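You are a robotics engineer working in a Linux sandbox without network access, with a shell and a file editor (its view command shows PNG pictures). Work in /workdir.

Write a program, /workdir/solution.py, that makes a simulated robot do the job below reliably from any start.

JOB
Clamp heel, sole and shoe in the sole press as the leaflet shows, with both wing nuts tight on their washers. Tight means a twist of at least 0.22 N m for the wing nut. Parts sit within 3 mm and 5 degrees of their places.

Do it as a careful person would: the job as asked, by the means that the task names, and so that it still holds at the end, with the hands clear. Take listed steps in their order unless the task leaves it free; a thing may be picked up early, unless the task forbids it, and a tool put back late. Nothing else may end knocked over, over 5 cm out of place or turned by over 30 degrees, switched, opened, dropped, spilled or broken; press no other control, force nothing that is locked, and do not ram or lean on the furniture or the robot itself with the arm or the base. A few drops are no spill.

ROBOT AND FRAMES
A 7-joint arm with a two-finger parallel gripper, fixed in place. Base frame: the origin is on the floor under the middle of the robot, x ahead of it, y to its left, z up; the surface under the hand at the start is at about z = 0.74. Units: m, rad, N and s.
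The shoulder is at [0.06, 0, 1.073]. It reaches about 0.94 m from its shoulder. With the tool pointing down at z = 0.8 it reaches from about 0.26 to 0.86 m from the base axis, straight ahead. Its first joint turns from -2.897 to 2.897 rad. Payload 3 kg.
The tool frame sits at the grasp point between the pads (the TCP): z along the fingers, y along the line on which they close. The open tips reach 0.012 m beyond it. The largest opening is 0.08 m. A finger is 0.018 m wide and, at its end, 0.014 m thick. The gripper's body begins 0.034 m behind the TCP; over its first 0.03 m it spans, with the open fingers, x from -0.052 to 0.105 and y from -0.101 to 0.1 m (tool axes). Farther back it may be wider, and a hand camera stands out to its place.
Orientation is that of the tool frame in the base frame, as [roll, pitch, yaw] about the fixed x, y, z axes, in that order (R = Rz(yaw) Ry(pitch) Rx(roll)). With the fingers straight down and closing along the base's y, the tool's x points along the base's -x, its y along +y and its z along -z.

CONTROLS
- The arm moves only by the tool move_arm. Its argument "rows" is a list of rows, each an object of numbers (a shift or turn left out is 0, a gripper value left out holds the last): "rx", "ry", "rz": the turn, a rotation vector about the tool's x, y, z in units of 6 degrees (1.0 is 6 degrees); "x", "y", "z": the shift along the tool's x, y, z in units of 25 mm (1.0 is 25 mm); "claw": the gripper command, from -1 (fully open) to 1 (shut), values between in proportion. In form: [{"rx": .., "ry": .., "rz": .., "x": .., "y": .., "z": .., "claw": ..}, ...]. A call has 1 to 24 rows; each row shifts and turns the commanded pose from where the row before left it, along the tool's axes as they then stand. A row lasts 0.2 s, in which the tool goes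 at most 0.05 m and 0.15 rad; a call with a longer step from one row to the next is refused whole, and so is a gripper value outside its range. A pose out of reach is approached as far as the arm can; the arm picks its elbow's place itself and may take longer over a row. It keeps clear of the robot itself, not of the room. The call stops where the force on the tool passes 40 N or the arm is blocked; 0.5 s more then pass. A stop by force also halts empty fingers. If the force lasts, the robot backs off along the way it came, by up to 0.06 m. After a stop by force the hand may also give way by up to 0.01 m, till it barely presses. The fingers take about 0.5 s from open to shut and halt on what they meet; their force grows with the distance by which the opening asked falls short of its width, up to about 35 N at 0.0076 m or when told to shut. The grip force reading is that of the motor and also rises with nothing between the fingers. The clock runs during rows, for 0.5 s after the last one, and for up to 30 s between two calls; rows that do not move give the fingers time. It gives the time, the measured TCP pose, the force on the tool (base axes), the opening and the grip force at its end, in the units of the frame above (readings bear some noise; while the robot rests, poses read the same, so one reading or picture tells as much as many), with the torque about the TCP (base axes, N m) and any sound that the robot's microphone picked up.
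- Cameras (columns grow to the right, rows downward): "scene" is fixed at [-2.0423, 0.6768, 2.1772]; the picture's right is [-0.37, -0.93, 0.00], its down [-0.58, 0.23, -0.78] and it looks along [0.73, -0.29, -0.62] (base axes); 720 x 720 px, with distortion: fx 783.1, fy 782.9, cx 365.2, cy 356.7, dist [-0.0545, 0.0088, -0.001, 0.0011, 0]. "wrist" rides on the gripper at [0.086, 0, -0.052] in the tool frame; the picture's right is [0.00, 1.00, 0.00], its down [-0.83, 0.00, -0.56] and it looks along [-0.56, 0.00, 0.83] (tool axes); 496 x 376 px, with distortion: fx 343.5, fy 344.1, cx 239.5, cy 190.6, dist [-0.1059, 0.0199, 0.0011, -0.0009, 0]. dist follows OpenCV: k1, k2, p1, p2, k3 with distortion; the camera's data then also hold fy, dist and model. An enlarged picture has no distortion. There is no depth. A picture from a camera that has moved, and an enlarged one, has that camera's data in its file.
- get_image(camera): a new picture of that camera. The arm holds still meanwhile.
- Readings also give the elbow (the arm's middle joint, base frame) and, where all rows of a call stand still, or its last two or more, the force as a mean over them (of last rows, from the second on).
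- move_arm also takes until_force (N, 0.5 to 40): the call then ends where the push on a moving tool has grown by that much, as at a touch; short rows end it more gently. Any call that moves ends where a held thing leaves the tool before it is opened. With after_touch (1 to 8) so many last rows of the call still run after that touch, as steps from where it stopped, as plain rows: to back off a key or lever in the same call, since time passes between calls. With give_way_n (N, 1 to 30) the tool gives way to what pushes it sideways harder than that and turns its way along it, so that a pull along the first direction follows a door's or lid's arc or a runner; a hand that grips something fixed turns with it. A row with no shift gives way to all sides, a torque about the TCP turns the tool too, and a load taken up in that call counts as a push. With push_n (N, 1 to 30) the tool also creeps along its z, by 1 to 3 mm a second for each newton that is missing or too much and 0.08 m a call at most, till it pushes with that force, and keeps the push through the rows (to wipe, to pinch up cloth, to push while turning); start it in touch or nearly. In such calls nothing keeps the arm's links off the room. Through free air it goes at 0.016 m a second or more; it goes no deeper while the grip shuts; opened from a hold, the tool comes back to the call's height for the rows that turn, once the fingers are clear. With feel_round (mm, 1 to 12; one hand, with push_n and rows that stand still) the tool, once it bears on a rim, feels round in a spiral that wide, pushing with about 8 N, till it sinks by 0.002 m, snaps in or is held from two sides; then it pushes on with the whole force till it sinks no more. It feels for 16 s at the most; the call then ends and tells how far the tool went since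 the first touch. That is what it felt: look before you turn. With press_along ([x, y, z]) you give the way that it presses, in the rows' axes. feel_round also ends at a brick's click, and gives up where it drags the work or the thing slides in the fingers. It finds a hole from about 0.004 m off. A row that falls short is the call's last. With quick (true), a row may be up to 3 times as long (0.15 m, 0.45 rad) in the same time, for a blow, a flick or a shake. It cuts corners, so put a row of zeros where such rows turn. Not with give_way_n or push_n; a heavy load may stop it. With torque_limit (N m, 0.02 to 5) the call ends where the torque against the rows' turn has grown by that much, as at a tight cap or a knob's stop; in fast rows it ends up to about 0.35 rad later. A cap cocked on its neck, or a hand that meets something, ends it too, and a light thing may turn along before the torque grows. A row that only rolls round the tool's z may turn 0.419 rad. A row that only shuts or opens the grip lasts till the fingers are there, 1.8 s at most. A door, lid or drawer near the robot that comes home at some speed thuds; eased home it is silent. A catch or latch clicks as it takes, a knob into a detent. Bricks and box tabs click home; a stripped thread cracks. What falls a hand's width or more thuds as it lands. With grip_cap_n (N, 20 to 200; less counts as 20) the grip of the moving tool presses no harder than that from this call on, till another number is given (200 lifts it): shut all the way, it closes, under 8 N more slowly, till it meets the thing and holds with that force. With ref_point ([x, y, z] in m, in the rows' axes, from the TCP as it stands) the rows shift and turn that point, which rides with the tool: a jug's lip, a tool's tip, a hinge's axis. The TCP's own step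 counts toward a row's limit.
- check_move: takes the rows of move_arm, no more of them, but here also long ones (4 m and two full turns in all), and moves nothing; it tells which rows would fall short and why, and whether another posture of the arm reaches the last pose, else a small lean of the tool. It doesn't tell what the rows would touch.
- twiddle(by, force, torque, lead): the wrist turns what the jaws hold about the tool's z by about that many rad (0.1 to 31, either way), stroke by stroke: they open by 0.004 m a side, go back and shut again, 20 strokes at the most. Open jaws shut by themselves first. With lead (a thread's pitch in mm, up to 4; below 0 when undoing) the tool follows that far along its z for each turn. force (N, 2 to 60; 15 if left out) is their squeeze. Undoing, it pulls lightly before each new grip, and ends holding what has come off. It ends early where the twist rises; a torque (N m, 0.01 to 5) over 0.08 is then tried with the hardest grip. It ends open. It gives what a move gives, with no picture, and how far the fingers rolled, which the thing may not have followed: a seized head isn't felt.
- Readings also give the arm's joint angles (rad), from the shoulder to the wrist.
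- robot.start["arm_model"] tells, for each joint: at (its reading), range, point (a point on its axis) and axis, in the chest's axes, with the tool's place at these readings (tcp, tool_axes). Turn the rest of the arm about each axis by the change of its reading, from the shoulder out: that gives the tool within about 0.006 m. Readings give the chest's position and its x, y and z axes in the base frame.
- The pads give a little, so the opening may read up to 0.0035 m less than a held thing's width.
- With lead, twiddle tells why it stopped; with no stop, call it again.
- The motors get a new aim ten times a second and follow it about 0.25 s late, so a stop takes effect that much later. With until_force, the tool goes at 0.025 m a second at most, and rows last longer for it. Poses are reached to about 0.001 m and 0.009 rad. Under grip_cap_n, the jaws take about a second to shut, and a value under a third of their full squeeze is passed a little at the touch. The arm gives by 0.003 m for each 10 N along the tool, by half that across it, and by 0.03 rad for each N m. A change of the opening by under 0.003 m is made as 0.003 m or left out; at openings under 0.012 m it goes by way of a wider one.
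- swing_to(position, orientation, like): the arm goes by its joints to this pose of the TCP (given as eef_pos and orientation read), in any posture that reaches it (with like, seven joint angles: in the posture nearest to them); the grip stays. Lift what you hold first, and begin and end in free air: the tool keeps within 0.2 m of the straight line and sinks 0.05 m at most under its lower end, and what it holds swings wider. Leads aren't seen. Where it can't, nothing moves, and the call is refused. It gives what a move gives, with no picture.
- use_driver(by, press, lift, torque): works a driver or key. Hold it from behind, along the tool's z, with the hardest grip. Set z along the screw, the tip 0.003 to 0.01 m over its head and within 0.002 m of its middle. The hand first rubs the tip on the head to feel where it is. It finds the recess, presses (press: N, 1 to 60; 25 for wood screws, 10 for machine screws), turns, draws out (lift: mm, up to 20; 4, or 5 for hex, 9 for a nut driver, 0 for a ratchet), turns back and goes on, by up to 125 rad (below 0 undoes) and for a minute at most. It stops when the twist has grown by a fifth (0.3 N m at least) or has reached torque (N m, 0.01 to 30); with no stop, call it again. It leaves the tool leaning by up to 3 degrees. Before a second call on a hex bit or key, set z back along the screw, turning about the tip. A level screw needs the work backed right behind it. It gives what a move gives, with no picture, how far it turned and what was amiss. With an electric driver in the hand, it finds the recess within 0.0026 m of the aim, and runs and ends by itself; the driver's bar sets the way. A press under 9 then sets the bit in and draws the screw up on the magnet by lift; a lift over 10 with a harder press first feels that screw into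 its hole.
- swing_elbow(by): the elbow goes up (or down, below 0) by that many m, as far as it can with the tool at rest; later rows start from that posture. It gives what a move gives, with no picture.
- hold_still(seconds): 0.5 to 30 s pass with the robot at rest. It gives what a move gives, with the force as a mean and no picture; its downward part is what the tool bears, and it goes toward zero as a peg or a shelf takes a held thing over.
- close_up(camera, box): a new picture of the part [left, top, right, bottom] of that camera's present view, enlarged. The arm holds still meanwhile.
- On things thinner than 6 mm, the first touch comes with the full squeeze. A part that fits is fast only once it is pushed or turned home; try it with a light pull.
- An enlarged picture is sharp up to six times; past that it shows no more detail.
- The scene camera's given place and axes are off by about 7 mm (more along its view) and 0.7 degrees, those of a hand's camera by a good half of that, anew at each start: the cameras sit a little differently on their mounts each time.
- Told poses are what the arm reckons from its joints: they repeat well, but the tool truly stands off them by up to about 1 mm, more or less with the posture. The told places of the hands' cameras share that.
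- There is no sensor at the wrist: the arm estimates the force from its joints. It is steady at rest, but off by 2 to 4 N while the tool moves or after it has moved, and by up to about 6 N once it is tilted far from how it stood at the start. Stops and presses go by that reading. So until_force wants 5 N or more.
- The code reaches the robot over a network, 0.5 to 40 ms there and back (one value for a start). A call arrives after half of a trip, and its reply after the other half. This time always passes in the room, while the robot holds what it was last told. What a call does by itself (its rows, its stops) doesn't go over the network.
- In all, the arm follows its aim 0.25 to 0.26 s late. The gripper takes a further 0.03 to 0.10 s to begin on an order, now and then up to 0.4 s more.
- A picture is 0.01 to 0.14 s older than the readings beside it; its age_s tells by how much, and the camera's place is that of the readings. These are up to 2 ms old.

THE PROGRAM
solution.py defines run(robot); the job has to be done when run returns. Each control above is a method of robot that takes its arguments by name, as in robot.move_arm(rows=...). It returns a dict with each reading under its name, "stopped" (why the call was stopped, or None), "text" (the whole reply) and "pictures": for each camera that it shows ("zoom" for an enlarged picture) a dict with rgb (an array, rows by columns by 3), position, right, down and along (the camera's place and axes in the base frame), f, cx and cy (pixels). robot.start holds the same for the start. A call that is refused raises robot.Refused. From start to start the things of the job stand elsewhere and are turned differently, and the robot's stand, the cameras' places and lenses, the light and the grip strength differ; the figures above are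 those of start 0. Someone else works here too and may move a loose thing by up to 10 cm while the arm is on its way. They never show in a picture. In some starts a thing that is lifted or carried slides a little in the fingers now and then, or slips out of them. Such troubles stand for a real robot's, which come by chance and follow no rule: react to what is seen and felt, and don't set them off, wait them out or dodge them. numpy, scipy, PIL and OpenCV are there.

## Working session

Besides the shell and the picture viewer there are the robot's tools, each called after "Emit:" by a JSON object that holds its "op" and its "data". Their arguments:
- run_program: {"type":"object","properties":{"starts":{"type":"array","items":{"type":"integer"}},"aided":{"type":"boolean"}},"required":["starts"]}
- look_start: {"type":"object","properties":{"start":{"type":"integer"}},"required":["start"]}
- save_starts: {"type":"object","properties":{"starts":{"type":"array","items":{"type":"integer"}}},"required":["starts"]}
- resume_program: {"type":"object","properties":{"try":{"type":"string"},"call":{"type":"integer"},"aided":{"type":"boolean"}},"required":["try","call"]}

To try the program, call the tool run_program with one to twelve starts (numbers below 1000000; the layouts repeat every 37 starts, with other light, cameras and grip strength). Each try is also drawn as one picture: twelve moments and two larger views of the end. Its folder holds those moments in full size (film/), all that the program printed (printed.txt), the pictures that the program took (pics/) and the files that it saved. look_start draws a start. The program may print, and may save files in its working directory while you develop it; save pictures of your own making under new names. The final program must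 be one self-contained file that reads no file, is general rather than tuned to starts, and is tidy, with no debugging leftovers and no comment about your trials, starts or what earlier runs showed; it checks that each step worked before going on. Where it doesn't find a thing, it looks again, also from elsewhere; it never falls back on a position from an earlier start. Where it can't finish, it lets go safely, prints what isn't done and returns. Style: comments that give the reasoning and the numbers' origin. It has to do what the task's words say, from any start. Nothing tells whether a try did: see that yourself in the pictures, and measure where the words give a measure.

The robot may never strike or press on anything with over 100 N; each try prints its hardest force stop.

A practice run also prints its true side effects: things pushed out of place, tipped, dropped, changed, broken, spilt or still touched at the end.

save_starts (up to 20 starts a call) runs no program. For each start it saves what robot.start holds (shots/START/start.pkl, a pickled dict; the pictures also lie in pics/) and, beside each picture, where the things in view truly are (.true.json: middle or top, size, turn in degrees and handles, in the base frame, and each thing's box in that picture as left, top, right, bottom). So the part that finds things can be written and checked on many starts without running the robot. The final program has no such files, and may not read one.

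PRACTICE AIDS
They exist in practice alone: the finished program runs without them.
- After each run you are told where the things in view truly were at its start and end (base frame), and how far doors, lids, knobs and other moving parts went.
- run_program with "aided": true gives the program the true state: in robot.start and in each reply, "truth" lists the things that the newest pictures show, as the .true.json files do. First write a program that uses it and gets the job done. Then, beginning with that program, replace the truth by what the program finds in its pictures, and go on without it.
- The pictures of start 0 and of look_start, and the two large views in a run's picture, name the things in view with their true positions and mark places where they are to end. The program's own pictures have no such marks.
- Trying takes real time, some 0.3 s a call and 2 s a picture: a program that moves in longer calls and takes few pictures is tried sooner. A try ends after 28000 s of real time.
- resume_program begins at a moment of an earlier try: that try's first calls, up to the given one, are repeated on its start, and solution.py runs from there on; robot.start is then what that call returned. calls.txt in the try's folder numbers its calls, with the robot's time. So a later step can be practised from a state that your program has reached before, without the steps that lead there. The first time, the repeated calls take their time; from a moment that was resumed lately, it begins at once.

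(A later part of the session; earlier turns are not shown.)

Emit:
{"op": "run_program", "data": {"starts": [20,22,29,31,32,33,34,35,36,25], "aided": true}}

```text
start 20: the program ran to its end; ended at 981 s after 410 calls; force stops 0; side effects: none; picture: runs/029_start20/film.png
truly, at the start (base frame, m): heel block middle [0.785, 0.199, 0.762], turned 11.0 degrees; leather sole middle [0.266, 0.557, 0.76], turned 45.0 degrees; small patent shoe middle [0.348, 0.475, 0.784], turned 45.0 degrees; press bar middle [0.456, 0.217, 0.765], turned -10.0 degrees; press washer middle [0.776, 0.062, 0.758], turned -45.0 degrees; wing nut middle [0.826, -0.01, 0.753], turned -82.0 degrees
truly, at the end (base frame, m): heel block middle [0.506, 0.403, 0.771], turned -45.0 degrees; leather sole middle [0.603, 0.443, 0.752], turned -39.0 degrees; small patent shoe middle [0.499, 0.66, 0.763], turned -58.0 degrees; press bar middle [0.452, 0.226, 0.789], turned -46.0 degrees; wing nut middle [0.827, -0.01, 0.753], turned -83.0 degrees; wing nut middle [0.897, 0.186, 0.747], turned 141.0 degrees; sole press leaflet middle [0.738, 0.511, 0.873], turned -45.0 degrees; sole press middle [0.567, 0.341, 0.821], turned -45.0 degrees; press board middle [0.525, 0.298, 0.772], turned -45.0 degrees
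Trying again: a move was stopped in row 22: the held thing left the tool.
#408 978s v106 NOT DONE the sole could not be fitted

start 22: the program ran to its end; ended at 1228 s after 378 calls; force stops 0; side effects: none; picture: runs/029_start22/film.png
truly, at the start (base frame, m): heel block middle [0.733, 0.3, 0.757], turned 130.0 degrees; leather sole middle [0.195, 0.628, 0.76], turned 45.0 degrees; small patent shoe middle [0.277, 0.546, 0.784], turned 45.0 degrees; press bar middle [0.426, 0.298, 0.77], turned -50.0 degrees; press washer middle [0.747, 0.175, 0.758], turned -45.0 degrees; press washer middle [0.705, 0.133, 0.758], turned -45.0 degrees; wing nut middle [0.782, 0.084, 0.751], turned 26.0 degrees; wing nut middle [0.627, 0.151, 0.76], turned -169.0 degrees
truly, at the end (base frame, m): heel block middle [0.435, 0.474, 0.771], turned -45.0 degrees; leather sole middle [0.497, 0.413, 0.782], turned -45.0 degrees; small patent shoe middle [0.409, 0.363, 0.794], turned -44.0 degrees; press bar middle [0.422, 0.295, 0.77], turned -47.0 degrees; press washer middle [0.746, 0.176, 0.758], turned -45.0 degrees; press washer middle [0.705, 0.133, 0.758], turned -45.0 degrees; wing nut middle [0.782, 0.084, 0.751], turned 26.0 degrees; wing nut middle [0.627, 0.151, 0.76], turned -169.0 degrees; press board middle [0.454, 0.369, 0.772], turned -45.0 degrees; sole press middle [0.496, 0.412, 0.821], turned -45.0 degrees; sole press leaflet middle [0.605, 0.63, 0.873], turned -49.0 degrees
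Trying again: the shoe can't be taken as it lies.
Trying again: the shoe can't be taken as it lies.
Trying again: the shoe can't be taken as it lies.
#376 1196s v133 NOT DONE the shoe could not be fitted

start 29: the program ran to its end; ended at 1254 s after 510 calls; force stops 0; side effects: none; picture: runs/029_start29/film.png
truly, at the start (base frame, m): heel block middle [0.722, 0.271, 0.765], turned 45.0 degrees; leather sole middle [0.231, 0.663, 0.76], turned 45.0 degrees; small patent shoe middle [0.305, 0.597, 0.784], turned -131.0 degrees; press bar middle [0.397, 0.336, 0.765], turned -19.0 degrees; press washer middle [0.783, 0.21, 0.758], turned -45.0 degrees; press washer middle [0.74, 0.168, 0.758], turned -45.0 degrees; wing nut middle [0.645, 0.186, 0.76], turned -15.0 degrees; wing nut middle [0.851, 0.261, 0.76], turned 27.0 degrees
truly, at the end (base frame, m): heel block middle [0.417, 0.404, 0.757], turned -131.0 degrees; leather sole middle [0.233, 0.659, 0.76], turned 45.0 degrees; small patent shoe middle [0.308, 0.594, 0.784], turned -131.0 degrees; press bar middle [0.412, 0.32, 0.789], turned -45.0 degrees; press washer middle [0.787, 0.208, 0.758], turned -45.0 degrees; press washer middle [0.745, 0.166, 0.758], turned -44.0 degrees; wing nut middle [0.649, 0.183, 0.76], turned -15.0 degrees; wing nut middle [0.855, 0.26, 0.76], turned 27.0 degrees; press board middle [0.493, 0.402, 0.772], turned -45.0 degrees; sole press middle [0.535, 0.444, 0.821], turned -45.0 degrees; sole press leaflet middle [0.701, 0.617, 0.873], turned -45.0 degrees
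Trying again: the heel did not go down.
Trying again: a move was stopped in row 8: the held thing left the tool.
Trying again: the heel did not go down.
#508 1251s v123 NOT DONE the heel could not be fitted

start 31: the program ran to its end; ended at 1176 s after 446 calls; force stops 1, the hardest at 40 N; side effects: none; picture: runs/029_start31/film.png
truly, at the start (base frame, m): heel block middle [0.616, 0.306, 0.765], turned 45.0 degrees; leather sole middle [0.125, 0.698, 0.76], turned 45.0 degrees; small patent shoe middle [0.206, 0.617, 0.784], turned 45.0 degrees; press bar middle [0.305, 0.362, 0.789], turned -45.0 degrees; press washer middle [0.677, 0.246, 0.758], turned -45.0 degrees; press washer middle [0.634, 0.203, 0.758], turned -45.0 degrees; wing nut middle [0.67, 0.117, 0.753], turned 176.0 degrees; wing nut middle [0.54, 0.149, 0.76], turned -31.0 degrees; press board middle [0.383, 0.44, 0.772], turned -45.0 degrees; sole press middle [0.425, 0.482, 0.821], turned -45.0 degrees
truly, at the end (base frame, m): heel block middle [0.365, 0.545, 0.771], turned -45.0 degrees; leather sole middle [0.426, 0.483, 0.782], turned -45.0 degrees; small patent shoe middle [0.426, 0.482, 0.82], turned -45.0 degrees; press bar middle [0.427, 0.483, 0.848], turned -45.0 degrees; press washer middle [0.677, 0.246, 0.758], turned -45.0 degrees; press washer middle [0.634, 0.203, 0.758], turned -45.0 degrees; wing nut middle [0.67, 0.117, 0.753], turned 176.0 degrees; wing nut middle [0.54, 0.149, 0.76], turned -31.0 degrees
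#444 1158s v144 NOT DONE the heel was not found

start 32: the program ran to its end; ended at 96 s after 47 calls; force stops 0; side effects: none; picture: runs/029_start32/film.png
truly, at the start (base frame, m): heel block middle [0.757, 0.306, 0.765], turned 45.0 degrees; leather sole middle [0.266, 0.698, 0.76], turned 45.0 degrees; small patent shoe middle [0.348, 0.617, 0.784], turned 45.0 degrees; press bar middle [0.462, 0.423, 0.769], turned -45.0 degrees; press washer middle [0.818, 0.245, 0.758], turned -45.0 degrees; press washer middle [0.776, 0.203, 0.758], turned -45.0 degrees; wing nut middle [0.665, 0.236, 0.76], turned 50.0 degrees; wing nut middle [0.767, 0.115, 0.76], turned 70.0 degrees; press board middle [0.525, 0.44, 0.772], turned -45.0 degrees; sole press middle [0.567, 0.482, 0.821], turned -45.0 degrees
truly, at the end (base frame, m): heel block middle [0.757, 0.306, 0.765], turned 45.0 degrees; leather sole middle [0.266, 0.698, 0.76], turned 45.0 degrees; small patent shoe middle [0.348, 0.617, 0.784], turned 45.0 degrees; press bar middle [0.462, 0.423, 0.769], turned -45.0 degrees; press washer middle [0.818, 0.245, 0.758], turned -45.0 degrees; press washer middle [0.776, 0.203, 0.758], turned -45.0 degrees; wing nut middle [0.665, 0.236, 0.76], turned 50.0 degrees; wing nut middle [0.767, 0.115, 0.76], turned 70.0 degrees
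#45 94s v12 NOT DONE the press was not found

start 33: the program ran to its end; ended at 1392 s after 583 calls; force stops 0; side effects: none; picture: runs/029_start33/film.png
truly, at the start (base frame, m): heel block middle [0.71, 0.248, 0.757], turned 118.0 degrees; leather sole middle [0.16, 0.592, 0.76], turned 45.0 degrees; small patent shoe middle [0.241, 0.511, 0.784], turned 45.0 degrees; press bar middle [0.346, 0.266, 0.765], turned -45.0 degrees; press washer middle [0.712, 0.14, 0.758], turned -45.0 degrees; wing nut middle [0.543, 0.142, 0.76], turned 100.0 degrees; wing nut middle [0.682, 0.043, 0.76], turned -141.0 degrees; press board middle [0.418, 0.334, 0.772], turned -45.0 degrees; sole press middle [0.461, 0.376, 0.821], turned -45.0 degrees
truly, at the end (base frame, m): heel block middle [0.4, 0.439, 0.771], turned -45.0 degrees; leather sole middle [0.461, 0.376, 0.782], turned -45.0 degrees; small patent shoe middle [0.331, 0.38, 0.792], turned -37.0 degrees; press bar middle [0.421, 0.233, 0.769], turned -15.0 degrees; wing nut middle [0.543, 0.141, 0.76], turned 100.0 degrees; wing nut middle [0.682, 0.043, 0.76], turned -141.0 degrees; press board middle [0.418, 0.333, 0.772], turned -45.0 degrees; sole press middle [0.46, 0.376, 0.821], turned -45.0 degrees
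Trying again: the fingers missed the shoe.
Trying again: the fingers missed the shoe.
Trying again: the fingers missed the shoe.
#581 1390s v159 NOT DONE the shoe could not be fitted

start 34: the program ran to its end; ended at 1202 s after 413 calls; force stops 0; side effects: none; picture: runs/029_start34/film.png
truly, at the start (base frame, m): heel block middle [0.752, 0.339, 0.757], turned 179.0 degrees; leather sole middle [0.231, 0.663, 0.76], turned 45.0 degrees; small patent shoe middle [0.312, 0.581, 0.784], turned 45.0 degrees; press bar middle [0.412, 0.327, 0.789], turned -45.0 degrees; press washer middle [0.783, 0.21, 0.758], turned -45.0 degrees; press washer middle [0.74, 0.168, 0.758], turned -45.0 degrees; wing nut middle [0.546, 0.123, 0.76], turned 45.0 degrees; wing nut middle [0.709, 0.235, 0.76], turned -34.0 degrees; press board middle [0.489, 0.404, 0.772], turned -45.0 degrees; sole press middle [0.532, 0.447, 0.821], turned -45.0 degrees
truly, at the end (base frame, m): heel block middle [0.471, 0.509, 0.771], turned -45.0 degrees; leather sole middle [0.531, 0.447, 0.782], turned -46.0 degrees; small patent shoe middle [0.531, 0.446, 0.82], turned -47.0 degrees; press bar middle [0.533, 0.447, 0.848], turned -45.0 degrees; press washer middle [0.783, 0.21, 0.758], turned -45.0 degrees; press washer middle [0.74, 0.168, 0.758], turned -45.0 degrees; wing nut middle [0.546, 0.123, 0.76], turned 45.0 degrees; wing nut middle [0.709, 0.235, 0.76], turned -34.0 degrees
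Trying again: the heel is no longer where it was.
Trying again: the fingers missed the sole.
#411 1174s v126 NOT DONE the heel was not found

start 35: the program ran to its end; ended at 1557 s after 684 calls; force stops 0; side effects: none; picture: runs/029_start35/film.png
truly, at the start (base frame, m): heel block middle [0.705, 0.297, 0.763], turned -98.0 degrees; leather sole middle [0.231, 0.663, 0.76], turned 45.0 degrees; small patent shoe middle [0.272, 0.528, 0.784], turned -129.0 degrees; press bar middle [0.412, 0.327, 0.789], turned -45.0 degrees; press washer middle [0.783, 0.21, 0.758], turned -45.0 degrees; press washer middle [0.74, 0.168, 0.758], turned -45.0 degrees; wing nut middle [0.547, 0.138, 0.76], turned -136.0 degrees; wing nut middle [0.704, 0.095, 0.76], turned 57.0 degrees; press board middle [0.489, 0.404, 0.772], turned -45.0 degrees; sole press middle [0.532, 0.447, 0.821], turned -45.0 degrees
truly, at the end (base frame, m): heel block middle [0.471, 0.51, 0.771], turned -45.0 degrees; leather sole middle [0.532, 0.447, 0.782], turned -45.0 degrees; small patent shoe middle [0.53, 0.447, 0.82], turned -46.0 degrees; press bar middle [0.533, 0.448, 0.848], turned -45.0 degrees; press washer middle [0.637, 0.342, 0.883], turned 157.0 degrees; wing nut middle [0.638, 0.341, 0.902], turned 131.0 degrees; wing nut middle [0.426, 0.553, 0.902], turned -23.0 degrees; sole press middle [0.532, 0.447, 0.821], turned -45.0 degrees; press board middle [0.489, 0.405, 0.772], turned -45.0 degrees; sole press leaflet middle [0.733, 0.624, 0.873], turned -53.0 degrees
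Trying again: the heel turned in the fingers.
#682 1551s v175 DONE

start 36: the program ran to its end; ended at 859 s after 360 calls; force stops 4, the hardest at 40 N; side effects: pr bar on the floor; picture: runs/029_start36/film.png
truly, at the start (base frame, m): heel block middle [0.661, 0.301, 0.757], turned -119.0 degrees; leather sole middle [0.125, 0.628, 0.76], turned 45.0 degrees; small patent shoe middle [0.206, 0.546, 0.784], turned 45.0 degrees; press bar middle [0.305, 0.291, 0.789], turned -45.0 degrees; press washer middle [0.677, 0.175, 0.758], turned -45.0 degrees; press washer middle [0.634, 0.132, 0.758], turned -45.0 degrees; wing nut middle [0.45, 0.089, 0.76], turned 143.0 degrees; wing nut middle [0.508, 0.114, 0.76], turned 28.0 degrees; sole press middle [0.426, 0.412, 0.821], turned -45.0 degrees; press board middle [0.383, 0.369, 0.772], turned -45.0 degrees; sole press leaflet middle [0.576, 0.611, 0.873], turned -42.0 degrees
truly, at the end (base frame, m): heel block middle [0.394, 0.403, 0.771], turned -43.0 degrees; leather sole middle [0.458, 0.343, 0.782], turned -43.0 degrees; small patent shoe middle [0.458, 0.343, 0.82], turned -43.0 degrees; press bar middle [0.207, -0.312, 0.034], turned 55.0 degrees; press washer middle [0.717, 0.115, 0.758], turned -43.0 degrees; press washer middle [0.676, 0.072, 0.758], turned -43.0 degrees; wing nut middle [0.493, 0.021, 0.76], turned 145.0 degrees; wing nut middle [0.546, 0.041, 0.76], turned 34.0 degrees
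Trying again: a move was stopped in row 3: the force on the tool passed its limit at 40 N 
#358 848s v103 NOT DONE the bar was not found

start 25: the program ran to its end; ended at 600 s after 240 calls; force stops 0; side effects: pr sole on the floor; picture: runs/029_start25/film.png
truly, at the start (base frame, m): heel block middle [0.632, 0.332, 0.764], turned -15.0 degrees; leather sole middle [0.125, 0.698, 0.76], turned 45.0 degrees; small patent shoe middle [0.216, 0.608, 0.784], turned -130.0 degrees; press bar middle [0.305, 0.362, 0.789], turned -45.0 degrees; press washer middle [0.677, 0.246, 0.758], turned -45.0 degrees; press washer middle [0.634, 0.203, 0.758], turned -45.0 degrees; wing nut middle [0.552, 0.239, 0.76], turned -33.0 degrees; wing nut middle [0.577, 0.176, 0.76], turned 68.0 degrees; press board middle [0.383, 0.44, 0.772], turned -45.0 degrees; sole press middle [0.425, 0.482, 0.821], turned -45.0 degrees
truly, at the end (base frame, m): heel block middle [0.364, 0.545, 0.771], turned -45.0 degrees; leather sole middle [-0.202, 0.194, 0.003], turned -131.0 degrees; small patent shoe middle [0.216, 0.608, 0.784], turned -130.0 degrees; press bar middle [0.305, 0.362, 0.789], turned -45.0 degrees; press washer middle [0.677, 0.246, 0.758], turned -45.0 degrees; wing nut middle [0.552, 0.239, 0.76], turned -33.0 degrees; wing nut middle [0.577, 0.176, 0.76], turned 68.0 degrees
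#238 582s v89 NOT DONE the sole was not found
```

```bash
cd /workdir && wc -l src/*.py harness.py rp.py cases.py && cat src/f_job.py
```

```text
   206 src/a_geom.py
   104 src/b_models.py
   339 src/c_sight.py
   198 src/d_arm.py
   352 src/e_plan.py
   601 src/f_job.py
   129 harness.py
    30 rp.py
    28 cases.py
  1987 total
from e_plan import *
# ---------------------------------------------------------------- the job

WORK_AREA = (-510, -250, BENCH_TOP), (575, 230, 170)
SURE = 0.62   # in close pictures true poses agree to 0.7 or more, look-alikes to under 0.6
TIGHT, FIRM = 0.22, 0.5   # N m: asked for, and aimed at with readings that are off by up to 0.15
WOUND_OUT = -90           # the wrist's twist at the end of a stroke
OVER_WINGS = 54           # the opening that passes a nut's wings, 42 mm across


class Mishap(Exception):
    """A step went wrong and may be tried again."""


class Stuck(Exception):
    """The job can't go on."""


class Eyes:
    """Keeps the picture of the scene, and moves the hand about in it."""

    def __init__(self, robot):
        self.robot, self.arm = robot, Arm(robot)
        self.lens = robot.start["pictures"]["wrist"]
        self.mount, self.gain = CAMERA, None
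        self.press, self.board, self.leaflet = self.fixtures = [Thing(PRESS), Thing(BOARD), Thing(LEAFLET)]
        self.parts = parts_in_order()
        self.load = None     # what the hand holds, with its pose in the tool frame
        self.failures = []   # tool poses at which a grasp came to nothing

    def things(self, but=None):
        return [thing for thing in self.fixtures + self.parts if thing is not but and thing.pose is not None]

    def planner(self, but=None, nor=()):
        return Planner(self.arm, [thing for thing in self.things(but) if thing not in nor], self.board.pose, self.failures)

    def travel(self, goal, but=None):
        arm = self.arm
        for _ in range(3):   # near the base, the arm can fall short while its elbow goes round
            path = self.planner(but).route(arm.target, goal, arm.opening, self.load)
            if arm.move(*path, pace=31 if self.load else 45, settle=2):
                return
            if arm.reply["stopped"]:
                raise Mishap(f"a move was {arm.reply['stopped'].split(';')[0]}")
        raise Mishap("the arm fell short")

    def snap(self, point=None, field=None):
        """A picture: whole, or enlarged to field mm across at a point."""
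        size = np.array(self.lens["rgb"].shape[1::-1])
        middle = half = size / 2
        if point is not None:
            seen = carry(inv(self.arm.pose @ self.mount), point)
            flat, (k1, k2) = seen[:2] / seen[2], self.lens["dist"][:2]
            middle = flat * (1 + k1 * (flat @ flat) + k2 * (flat @ flat) ** 2) * self.lens["f"] + [self.lens["cx"], self.lens["cy"]]
            half = half * min(1, field / seen[2] * self.lens["f"] / size[0])
            middle = np.clip(middle, half, size - half)
        picture = self.robot.close_up(camera="wrist", box=np.r_[middle - half, middle + half].tolist())["pictures"]["zoom"]
        gain = colour_gain([picture["rgb"]]) if self.gain is None else self.gain
        return View(picture, self.arm.pose, self.mount, self.arm.opening, gain)

    def viewpoint(self, point, distance, heading, slant):
        """The tool's pose when the camera looks at a point, toward heading and slant off the vertical."""
        return shift(*point) @ turn(z=heading) @ turn(y=-slant) @ DOWN @ turn(z=90) @ shift(z=-distance) @ inv(self.mount)

    def look(self, point, distance, field, sides):
        """Pictures of a point from several sides, each (heading from the point's bearing, slant), or
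        from as near them as the arm gets."""
        views, planner = [], self.planner()
        changes = sorted(((h, s, d) for h in range(-60, 61, 20) for s in range(-30, 31, 10) for d in (0, 60)),
                         key=lambda change: abs(change[0]) + 1.5 * abs(change[1]) + change[2] / 2)
        for heading, slant in sides:
            for h, s, d in changes:
                T = self.viewpoint(point, distance + d, self.arm.bearing(point) + heading + h, slant + s)
                if T[2, 3] > 110 and planner.room(T, self.arm.opening) > 30 and planner.arm_room(T) > 29:
                    self.travel(T)
                    if planner.room(T, self.arm.opening) > 55:
                        self.arm.raise_elbow()
                    views.append(self.snap(point, field))
                    break
        return views

    def move_frame(self, T, views):
        self.arm.frame = self.arm.frame @ T
        for view in views:
            view.tool, view.camera = inv(T) @ view.tool, inv(T) @ view.camera

    def find_press(self):
        """Sweeps the camera over the bench, high above everything on it, until the press shows."""
        arm = self.arm
        arm.frame = shift(z=749)   # a 9 mm board on the bench
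        arm.move(shift(z=max(0, 310 - arm.target[2, 3])) @ arm.target)
        ahead = arm.bearing(arm.pose[:3, 3])
        for reach, swing in ((reach, swing) for reach in (580, 450) for swing in (0, 30, -30, 60, -60, 90, -90)):
            point = carry(shift(*arm.shoulder[:2]) @ turn(z=ahead + swing), (reach, 0, 0))
            T = self.viewpoint(point, 560, ahead + swing, 12)
            if arm.reaches(T) and arm.move(T, settle=2):
                arm.raise_elbow()
                view = self.snap()
                view.expect([], slack=8)
                score, pose = recognise(PRESS, [np.eye(4)], [view], (-400, -900, 5), (1000, 900, 25))
                if score > 0.45 and view.shows(carry(pose, PRESS.points))[2].mean() > 0.7 and self.calibrate(pose):
                    return
        raise Stuck("the press was not found")

    def calibrate(self, pose):
        """Fits the press and the camera's place on the hand to pictures from all round."""
        arm, views, before = self.arm, [], self.arm.frame
        self.move_frame(shift(*pose[:2, 3]) @ turn(z=yaw_of(pose)), [])
        for x, field, heading, slant in ((0, 400, -70, 20), (-110, 260, 0, 5), (110, 260, 0, 40), (0, 400, 70, 20), (0, 400, 170, -25)):
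            for change in (0, 10, 20, -10, -20, 30):
                T = self.viewpoint((x, 0, 12), 330 if x == 0 else 300, arm.bearing((0, 0)) + heading, slant + change)
                if T[2, 3] > 180 and arm.reaches(T):
                    arm.move(T, settle=2)
                    views.append(self.snap((x, 0, 12), field))
                    break
        gain = colour_gain([view.rgb for view in views])
        for view in views:
            view.balance(gain)
            view.expect([], slack=8)
        pose = np.eye(4)
        # The pictures hardly tell the bench's height from the camera's place along the tool, so the
        # height stays near the one given.
        for reach, rise in ((16, 0), (2, 0.4)):
            pose = fit(PRESS, pose, views, (20, 20, rise, 0, 0, 5), reach, mount_spread=(6, 6, 6, 1, 1, 1))
        if len(views) < 4 or agreement(PRESS, pose, views) < SURE:
            arm.frame = before
            arm.move(shift(z=max(0, 310 - arm.target[2, 3])) @ arm.target)
            return False
        self.mount, self.gain = inv(views[0].tool) @ views[0].camera, gain
        self.move_frame(pose, [])
        self.press.pose = self.board.pose = np.eye(4)
        return True

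    def find_leaflet(self):
        """Until it is found, the leaflet is taken to stand right behind the board."""
        leaflet, views = self.leaflet, []
        leaflet.pose = shift(40, 200, BENCH_TOP)
        for side in ((0, 30), (25, 25), (-25, 25)):
            views += self.look((0, 190, 40), 520, 1000, [side])
            for view in views:
                view.expect(self.things(but=leaflet))
            score, pose = seek_near(leaflet, views)
            if score > SURE:
                leaflet.pose = pose
                return

    def survey(self, attempt=0, phantoms=()):
        """Seeks all loose parts in wide pictures of the whole work area; each attempt looks from another
        side. Phantoms are look-alikes that are not to be found again."""
        side = ((0, 10), (30, 25), (-30, 25), (150, 5))[attempt % 4]
        points = [(x, -20, 0) for x in (-300, 0, 260, 400)][::1 if self.arm.pose[0, 3] < 0 else -1]
        views = [view for point in points
                 for view in self.look(point, 470, 1000, [(side[0] + 90 - self.arm.bearing(point), side[1])])]
        for part in self.parts:
            part.pose = part.pose if part.fitted else None
        self.follow_fixtures(views)
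        self.check_fitted(views)
        loose = [part for part in self.parts if not part.fitted]
        for part in sorted(loose, key=lambda part: (part.shape is not SHOE, -part.shape.size)):
            for view in views:
                view.expect(self.things() + list(phantoms))
            score, pose = recognise(part.shape, part.rests, views, *WORK_AREA, self.things())
            part.pose = pose if score > 0.4 else None
        for first, second in zip(loose, loose[1:]):   # of two alike, the one on the first stud is the first
            if first.shape is second.shape and second.pose is not None:
                if first.pose is None or gap_between(second.pose, first.goal)[0] < 30:
                    first.pose, second.pose = second.pose, first.pose

    def check_fitted(self, views):
        """If the uppermost of the large parts in the press has left its place, it is loose again, with all after it."""
        for step in range(3, -1, -1):
            top = self.parts[step]
            if top.fitted:
                for view in views:
                    view.expect(self.things(but=top))
                if agreement(top.shape, top.pose, views) > 0.4:
                    return
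                for part in self.parts[step:]:
                    part.fitted, part.pose = False, None

    def follow_fixtures(self, views):
        """Press and leaflet stand loose as well. Where one is no longer in its place, it is sought nearby."""
        for thing in (self.press, self.leaflet):
            for view in views:
                view.expect(self.things(but=thing))
            before = agreement(thing.shape, fit(thing.shape, thing.pose, views, SLIDING, 3), views)
            if before < SURE:
                score, pose = seek_near(thing, views)
                if score > max(0.5, before + 0.1):
                    thing.pose = pose
        moved = self.press.pose
        self.move_frame(moved, views)
        for thing in self.fixtures:
            thing.pose = inv(moved) @ thing.pose

    def refit_press(self, views, but=None):
        """The board lies loose and may have been pushed a little; this also takes out the arm's local error."""
        for view in views:
            held = [Thing(self.load.shape, view.tool @ self.load.pose)] if self.load else []
            view.expect(self.things(but)[1:] + held)
        self.move_frame(fit(PRESS, np.eye(4), views, (1.5, 1.5, 0.15, 0, 0, 0.1), 2), views)

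    def inspect(self, part, attempt=0):
        """Looks closely at where the part is thought to be. True if it is there; else its pose becomes
        the best new guess, or None."""
        middle, size = part.middle, part.shape.size
        sides = [(-50 + 20 * (attempt % 3), 32), (10, 8), (65 + 20 * (attempt % 3), 32)]
        if part.shape is BAR or attempt > 1:   # the bar's ends are told apart by the blocks under it
            sides.append((178, 38))
        views = self.look(middle, 250 + 0.42 * size, 1.25 * size + 60, sides[::1 if self.arm.twist(self.arm.pose) < 10 else -1])
        if norm(middle - part.goal[:3, 3]) < 50:
            self.refit_press(views)
        for view in views:
            view.expect(self.things(but=part))
        half = size / 2 + 35
        low, high = np.maximum(middle - half, WORK_AREA[0]), np.minimum(middle + half, WORK_AREA[1])
        score, pose = recognise(part.shape, part.rests, views, low, high, self.things(but=part), [part.pose])
        part.pose = pose if score > 0.35 else None
        # Deep shade lowers the agreement, so later attempts ask for less.
        if score < max(0.5, SURE - 0.03 * attempt) or norm(part.middle - middle) > 25 + size / 10:
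            return False
        # What seems to lie nearly flat does lie flat; the fit is better for knowing that.
        if tilt_of(pose) < 4:
            flat = shift(*part.middle) @ turn(z=yaw_of(pose)) @ shift(*-part.shape.middle)
            flat = fit(part.shape, flat, views, STANDING, 2)
            if agreement(part.shape, flat, views) > score - 0.04:
                part.pose = flat
        # Nor does a part sink into the board or hover just over it.
        board = placed([self.board])
        height = clearance(placed([part]), board)
        if abs(height) < 1.5 and abs(clearance(placed([Thing(part.shape, shift(z=-height) @ part.pose)]), board)) < 0.05:
            part.pose = shift(z=-height / 2) @ part.pose
        return True

    def locate(self, part):
        phantoms = []
        for attempt in range(8):
            if part.pose is None:
                self.survey(attempt, phantoms[-3:])
            guess = part.pose
            for again in range(2):
                if part.pose is not None and self.inspect(part, attempt + again):
                    return
            phantoms += [Thing(part.shape, guess)] * (guess is not None and part.spins)
            part.pose = None
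        raise Stuck(f"the {part.name} was not found")


class Hands(Eyes):
    """Brings parts to their places."""

    def holds(self, width):
        """Whether a part that was taken at that width is still in the fingers, even if it has slid."""
        return self.arm.opening > width / 3 - 2

    def lower(self, goal, pace, force=6):
        """Goes toward goal until it touches something, and tells how far short it is."""
        self.arm.move(goal, pace=pace, settle=1, until_force=force)
        return (self.arm.pose - goal)[2, 3]

    def lift(self, part):
        """Lifts the held part a little, or clear of pins and studs. The loose press weighs some 12 N and
        would come along with a jammed part, so the pull stays under that."""
        off = (part.goal - self.arm.target @ self.load.pose)[:3, 3]
        height = 12 if norm(off[:2]) > 20 else max(5, off[2] + part.drop_in)
        return self.arm.move(shift(z=height) @ self.arm.target, pace=4, until_force=15 if part.shape is SHOE else 10)

    def pick(self, part, grasp):
        arm = self.arm
        arm.jaws(80)
        self.travel(part.pose @ grasp.pose @ shift(z=-HOVER))
        # Someone may have moved the part meanwhile. From here its place is also seen best.
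        view = self.snap()
        view.expect(self.things(but=part))
        pose = fit(part.shape, part.pose, [view], (1.5, 1.5, 0.2, 0, 0, 0.5), 3)
        if agreement(part.shape, pose, [view]) < 0.5 / self.planner().failed(part.pose @ grasp.pose):
            raise Mishap(f"the {part.name} is no longer where it was")
        part.pose, tool = pose, pose @ grasp.pose
        arm.jaws(grasp.opening)
< truncated lines 291-299 >
...nge(grasp.opening - 4, grasp.width - 5, -4), 0)
        # The pads give by up to 3.5 mm.
        if not (self.holds(grasp.width) if grasp.rough else -5 < arm.opening - grasp.width < 3):
            raise Mishap(f"the fingers missed the {part.name}")
        self.load = Thing(part.shape, shift(z=(inv(arm.pose) @ tool)[2, 3]) @ inv(grasp.pose))
        if not self.lift(part) or (tilt_of(tool @ DOWN) > 12 and not arm.move(arm.target @ shift(z=-30), pace=12)):
            raise Mishap(f"the {part.name} did not come up")

    def see_load(self, part, views):
        """Measures how the part sits in the fingers. It can slide along the pads and pivot between them."""
        if part.shape is SHOE:   # the hand hides the last, by which the shoe is known
            return
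        for view in views:
            view.expect([])
        riding = [copy(view) for view in views]
        for view in riding:
            view.camera = self.mount
        shape, held = part.shape, self.load.pose
        steady = fit(shape, held, riding, (1, 0.3, 0.3, 0.05, 0.1, 0.3), 2, about=np.eye(4))
        slid = [fit(shape, shift(z=z) @ held, riding, (6, 1, 6, 1, 10, 3), reach, about=np.eye(4))
                for z, reach in ((0, 2), (2, 2), (0, 6), (4, 10))]
        score, pose = best_of(shape, slid, riding)
        self.load.pose = pose if score > max(0.5, agreement(shape, steady, riding) + 0.05) else steady
        self.sure_of_load = agreement(shape, self.load.pose, riding)

    def put(self, part, grasp, pose, fitting):
        """Carries the held part to a pose and lowers it until it rests. The fingers stay shut."""
        arm = self.arm
        over = shift(z=part.drop_in if fitting else 12 - part.shape.corners[:, 2].min() / 3) @ pose
        views = []
        if fitting and part.spins:   # with the camera right over the stud, its place is seen best
            heading = turn(z=heading_of(pose @ grasp.pose))
            ahead = [shift(*carry(heading, (x, 0, 20))) @ over @ inv(self.load.pose) for x in (60, 40, 20)]
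            for T in [T for T in ahead if arm.reaches(T)][:1]:
                self.travel(T, but=part)
                views.append(self.snap())
        self.travel(shift(z=8) @ over @ inv(self.load.pose), but=part)
        if not self.holds(grasp.width):
            raise Mishap(f"the {part.name} slipped out")
        views.append(self.snap())
        self.see_load(part, views[-1:])
        if fitting:
            self.refit_press(views, but=part)
        tool = pose @ inv(self.load.pose)
        if gap_between(tool, pose @ grasp.pose)[1] > 3 and \
                self.planner(but=part).release_cost(grasp._replace(pose=inv(self.load.pose)), pose) == np.inf:
            if fitting:
                raise Mishap(f"the {part.name} turned in the fingers")
            tool = pose @ grasp.pose
        if self.lower(over @ inv(pose) @ tool, 4) < 2:
            arm.trim(over @ inv(pose) @ tool)
        # On top of a pin or stud, a part stands this much too high, or more.
        too_high = (1.2 if part.shape is NUT else 6) if fitting else 10
        beyond = 2.5 if fitting else 4
        short = self.lower(shift(z=-beyond) @ tool, 1.5 if part.spins else 2.5) - beyond
        for width in (3, 6) * fitting:
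            if short > too_high:
                arm.feel(width)
                short = (arm.pose - tool)[2, 3]
        if short > too_high or not self.holds(grasp.width):
            raise Mishap(f"the {part.name} did not go down")

    def let_go(self, wide=False):
        """Opens slowly, so that a tilted part rolls down along the finger, and draws the hand out."""
        arm = self.arm
        arm.jaws(*np.minimum(np.arange(max(arm.opening - 4, 14), 84 if wide else max(arm.opening, 14) + 12, 3.5), 80))
        self.load = None
        arm.move(arm.target @ shift(z=-HOVER), pace=12)

    def recover(self, part, grasp, source):
        """After a mishap, a part that is still held goes back to where it came from, unless it is stuck."""
        arm = self.arm
        if self.load and self.holds(grasp.width) and self.lift(part):
            with suppress(Mishap):
                self.travel(shift(z=max(20, part.drop_in)) @ source @ grasp.pose, but=part)
        if self.load and self.holds(grasp.width):
            self.lower(shift(z=BENCH_TOP - arm.target[2, 3]) @ arm.target, 2)
        self.let_go()

    def in_the_way(self, part):
        """Loose parts without which the hand could get at this one, each with the room that the hand needs."""
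        loose = [other for other in self.things(but=part) if other in self.parts and not other.fitted]
        loose.sort(key=lambda other: clearance(placed([part]), placed([other]), 150.0))
        for gone in [[other] for other in loose[:3]] + [loose] * bool(loose):
            grasp = self.planner(but=part, nor=gone).plan(part).grasp
            if grasp:
                room = placed(Thing(shape, part.pose @ grasp.pose @ shift(z=z)) for shape in (HAND, fingers(80)) for z in (0, -HOVER))
                yield min(gone, key=lambda other: clearance(room, placed([other]), 150.0)), room

    def advance(self, part, aside):
        """Takes the part one move further, or else makes room for that."""
        plan = self.planner(but=part).plan(part, aside)
        if plan.grasp:
            return self.carry_out(part, plan)
        for other, room in self.in_the_way(part):
            if not self.inspect(other):
                return
            planner = self.planner(but=other)
            planner.reserved = room
            plan = planner.plan(other, aside=True)
            if plan.grasp:
                return self.carry_out(other, plan)
        self.drag(part)

    def drag(self, part):
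        arm = self.arm
        start, way, on_top = self.planner(but=part).stroke(part)
        if start is None:
            raise Mishap(f"the {part.name} can't be taken as it lies")
        self.failures.append(start)   # if the part stays where it is, the next stroke is another one
        self.travel(start @ shift(z=-HOVER))
        arm.jaws(0)
        if self.lower(start @ shift(z=-4), 4, force=8) < 3:
            self.lower(shift(z=-8 * on_top) @ start, 0.6, force=5)
            arm.move(way @ shift(z=-0.7 * on_top) @ arm.target, pace=3, until_force=10)
            part.pose = shift(*(arm.pose - start)[:2, 3]) @ part.pose
        arm.move(arm.target @ shift(z=-HOVER), pace=12)

    def carry_out(self, part, plan):
        source, (_, grasp, pose, rest) = part.pose, plan
        try:
            self.failures.append(source @ grasp.pose)
            self.pick(part, grasp)
            self.failures.pop()
            self.put(part, grasp, pose, fitting=rest is None)
        except (Mishap, self.robot.Refused):
            self.recover(part, grasp, source)
            raise
        part.pose = pose if rest is None else rest
        if rest is None and part.shape is NUT:
            self.start_thread(part)
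        self.let_go(wide=tilt_of(inv(pose) @ part.pose) > 3)

    def check_shoe(self):
        """Only low pins hold the shoe, so the bar may have pushed it askew. Then the bar comes off again."""
        shoe, bar = self.parts[2:4]
        shoe.fitted = False
        self.locate(shoe)
        if not shoe.is_in_place(slack=1.2):   # it shows less well under the bar
            self.bring(bar, aside=True)
            self.bring(shoe)
            self.locate(bar)
        shoe.fitted = True

    def bring(self, part, aside=False):
        """Looks, moves the part, and looks again, until it is in its place (or upright beside the press)."""
        for attempt in range(12):
            for earlier in self.parts[:self.parts.index(part)]:
                if not earlier.fitted and not aside:
                    self.bring(earlier)
            try:
                self.locate(part)
                if not aside and not all(earlier.fitted for earlier in self.parts[:self.parts.index(part)]):
                    continue
                if part.shape is BAR and attempt and not aside:
                    self.check_shoe()
                if (tilt_of(part.pose) < 30 and abs(part.middle[1]) > 80) if aside else part.is_in_place():
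                    part.fitted = not aside
                    return
                self.advance(part, aside)
            except (Mishap, self.robot.Refused) as mishap:
                print(f"Trying again: {mishap}.")
                part.pose = None   # other things may have been moved as well, so all are sought anew
        raise Stuck(f"the {part.name} could not be fitted")


class Job(Hands):
    """Works the wing nuts, and keeps the order of the steps."""

    def start_thread(self, nut):
        """Two thirds of a turn about the held nut's own axis, pressing lightly, let the thread take."""
        arm = self.arm
        axis = (arm.target @ self.load.pose)[:3, 3]
        arm.follow([shift(*axis) @ turn(z=-angle) @ shift(*-axis) @ arm.target for angle in range(8, 241, 8)],
                   push_n=5, torque_limit=0.3)
        arm.aim = arm.told.copy()
        nut.pose = shift(z=-0.7) @ nut.goal @ turn(z=yaw_of(arm.pose @ self.load.pose))

    def reach_nut(self, nut):
        """Sets the open fingers beside the hub, with the wrist wound back for a stroke."""
        arm = self.arm

        def beside():
            T = tool_at(*nut.pose[:2, 3], NUT_SEAT + 15.5, yaw_of(nut.pose))   # fingertips just over the washer
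            return T if 10 < arm.twist(T) <= 190 else T @ turn(z=180)

        arm.jaws(OVER_WINGS)
        self.travel(shift(z=HOVER) @ beside())
        arm.raise_elbow()
        views = [self.snap(nut.middle, 90)]
        views[0].expect(self.things(but=nut))
        poses = [fit(NUT, nut.pose @ turn(z=a), views, (1, 1, 0.2, 0, 0, 15), 4) for a in range(0, 180, 20)]
        score, pose = best_of(NUT, poses, views)
        if score < 0.5:
            raise Mishap(f"the {nut.name} is not on its stud")
        nut.pose = pose
        arm.move(shift(z=30) @ beside())
        if self.lower(beside(), 5, force=8) > 3:
            raise Mishap(f"the fingers met something at the {nut.name}")
        arm.trim(beside())

    def leave_nut(self):
        self.arm.aim = self.arm.told.copy()
        self.arm.move(shift(z=HOVER) @ self.arm.target, pace=20)

    def screw(self, nut, angle, pressed=0):
        """Turns a free-running nut on, stroke by stroke, the first ones pressed."""
        arm = self.arm
        self.reach_nut(nut)
        place = arm.pose[:3, 3]
        while True:
            arm.jaws(0)
            before = arm.twist(arm.pose)
            stroke = min(angle, before - WOUND_OUT)
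            free = arm.roll(stroke, 15, torque_limit=0.3, **({"push_n": 4} if pressed > 0 else {}))
            gone = before - arm.twist(arm.pose)
            nut.pose = nut.pose @ turn(z=-gone) @ shift(z=-PITCH * gone / 360)
            angle, pressed = angle - stroke, pressed - 1
            arm.jaws(OVER_WINGS)
            arm.aim = arm.told.copy()
            if angle < 10 or not free:
                return self.leave_nut()
            arm.roll(-180, 23)
            if norm(arm.pose[:3, 3] - place) > 0.9:
                arm.trim(tool_at(*place, heading_of(arm.pose)))

    def gap_under(self, nut, washer):
        """The gap between a nut and its washer, from low pictures that show both."""
        views = self.look(washer.middle + [0, 0, 8], 260, 75, [(-70, 52), (50, 52), (150, 45)])
        spread = (1, 1, 4, 0, 0, 15)
        for view in views:
            view.expect(self.things(but=nut))
        poses = [fit(NUT, shift(z=z - nut.pose[2, 3]) @ nut.pose, views, spread, 4) for z in (NUT_START, NUT_SEAT + 2)]
        score, pose = best_of(NUT, poses, views)
        if score < SURE:
            raise Mishap(f"the {nut.name} is not on its stud")
        nut.pose = pose
        for view in views:
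            view.expect(self.things(but=washer))
        return nut.pose[2, 3] - fit(WASHER, washer.goal, views, (1, 1, 2, 0, 0, 0), 2)[2, 3] - (NUT_SEAT - BAR_TOP)

    def tighten(self, nut):
        """Gives a nut a quarter turn. If it comes to bear, it goes on in small steps until the twist is
        well over the one asked for. The pads slip on the hub then, until the wings meet their edges."""
        arm = self.arm
        self.reach_nut(nut)
        arm.jaws(0)
        twist, end = 0, max(WOUND_OUT, arm.twist(arm.pose) - 170)
        if not arm.roll(90, 3.8, torque_limit=0.2):
            while twist < FIRM and arm.twist(arm.target) > end and arm.roll(2 if twist > 0.3 else 4, 2):
                twist = arm.torque
        arm.jaws(OVER_WINGS)
        twist -= max(arm.torque, 0)   # what is read with open fingers is the reading's own error
        self.leave_nut()
        return twist > 1.5 * TIGHT

    def clamp(self):
        """The bar rocks on the shoe, so both nuts come down to their washers before either bears."""
        washers, nuts = self.parts[4:6], self.parts[6:]
        for nut, washer in zip(nuts, washers):
            gap = nut.pose[2, 3] - NUT_SEAT
            for _ in range(5):
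                if gap > 2.2:
                    self.screw(nut, (gap - 1) / PITCH * 360, pressed=2 * (gap > 6))
                gap = self.gap_under(nut, washer)
                if gap <= 2.2:
                    break
            else:
                raise Mishap(f"the {nut.name} does not run down")
            if gap > 0.2:
                self.screw(nut, gap / PITCH * 360)
        # Drawing up one nut can ease the other, so it takes a second round in which both are firm.
        firm = 0
        for nut in nuts * 10:
            firm = firm + 1 if self.tighten(nut) else 0
            if firm == 4:
                return
        raise Mishap("the wing nuts did not come tight")

    def work(self):
        if self.press.pose is None:
            self.arm.jaws(80)
            self.find_press()
        self.find_leaflet()
        for nut in self.parts[6:]:
            nut.fitted = False
        self.survey()
        # A bar that lies on its side is set on its stands while there is still room round the press.
        bar = self.parts[3]
        if bar.pose is None or tilt_of(bar.pose) > 30:
            self.bring(bar, aside=True)
        for part in self.parts:
            if not part.fitted:
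                self.bring(part)
        self.clamp()

    def withdraw(self):
        self.arm.jaws(max(self.arm.opening, OVER_WINGS))
        self.arm.move(shift(z=max(0, 280 - self.arm.target[2, 3])) @ self.arm.target, pace=25)


def run(robot):
    job = Job(robot)
    for _ in range(4):
        try:
            return job.work()
        except (Mishap, robot.Refused) as mishap:
            print(f"Trying again: {mishap}.")
        except Stuck as reason:
            print(f"Giving up: {reason}.")
            break
        finally:
            job.withdraw()
    print("Not done:", ", ".join([f"fitting the {part.name}" for part in job.parts if not part.fitted] + ["tightening"]))
```

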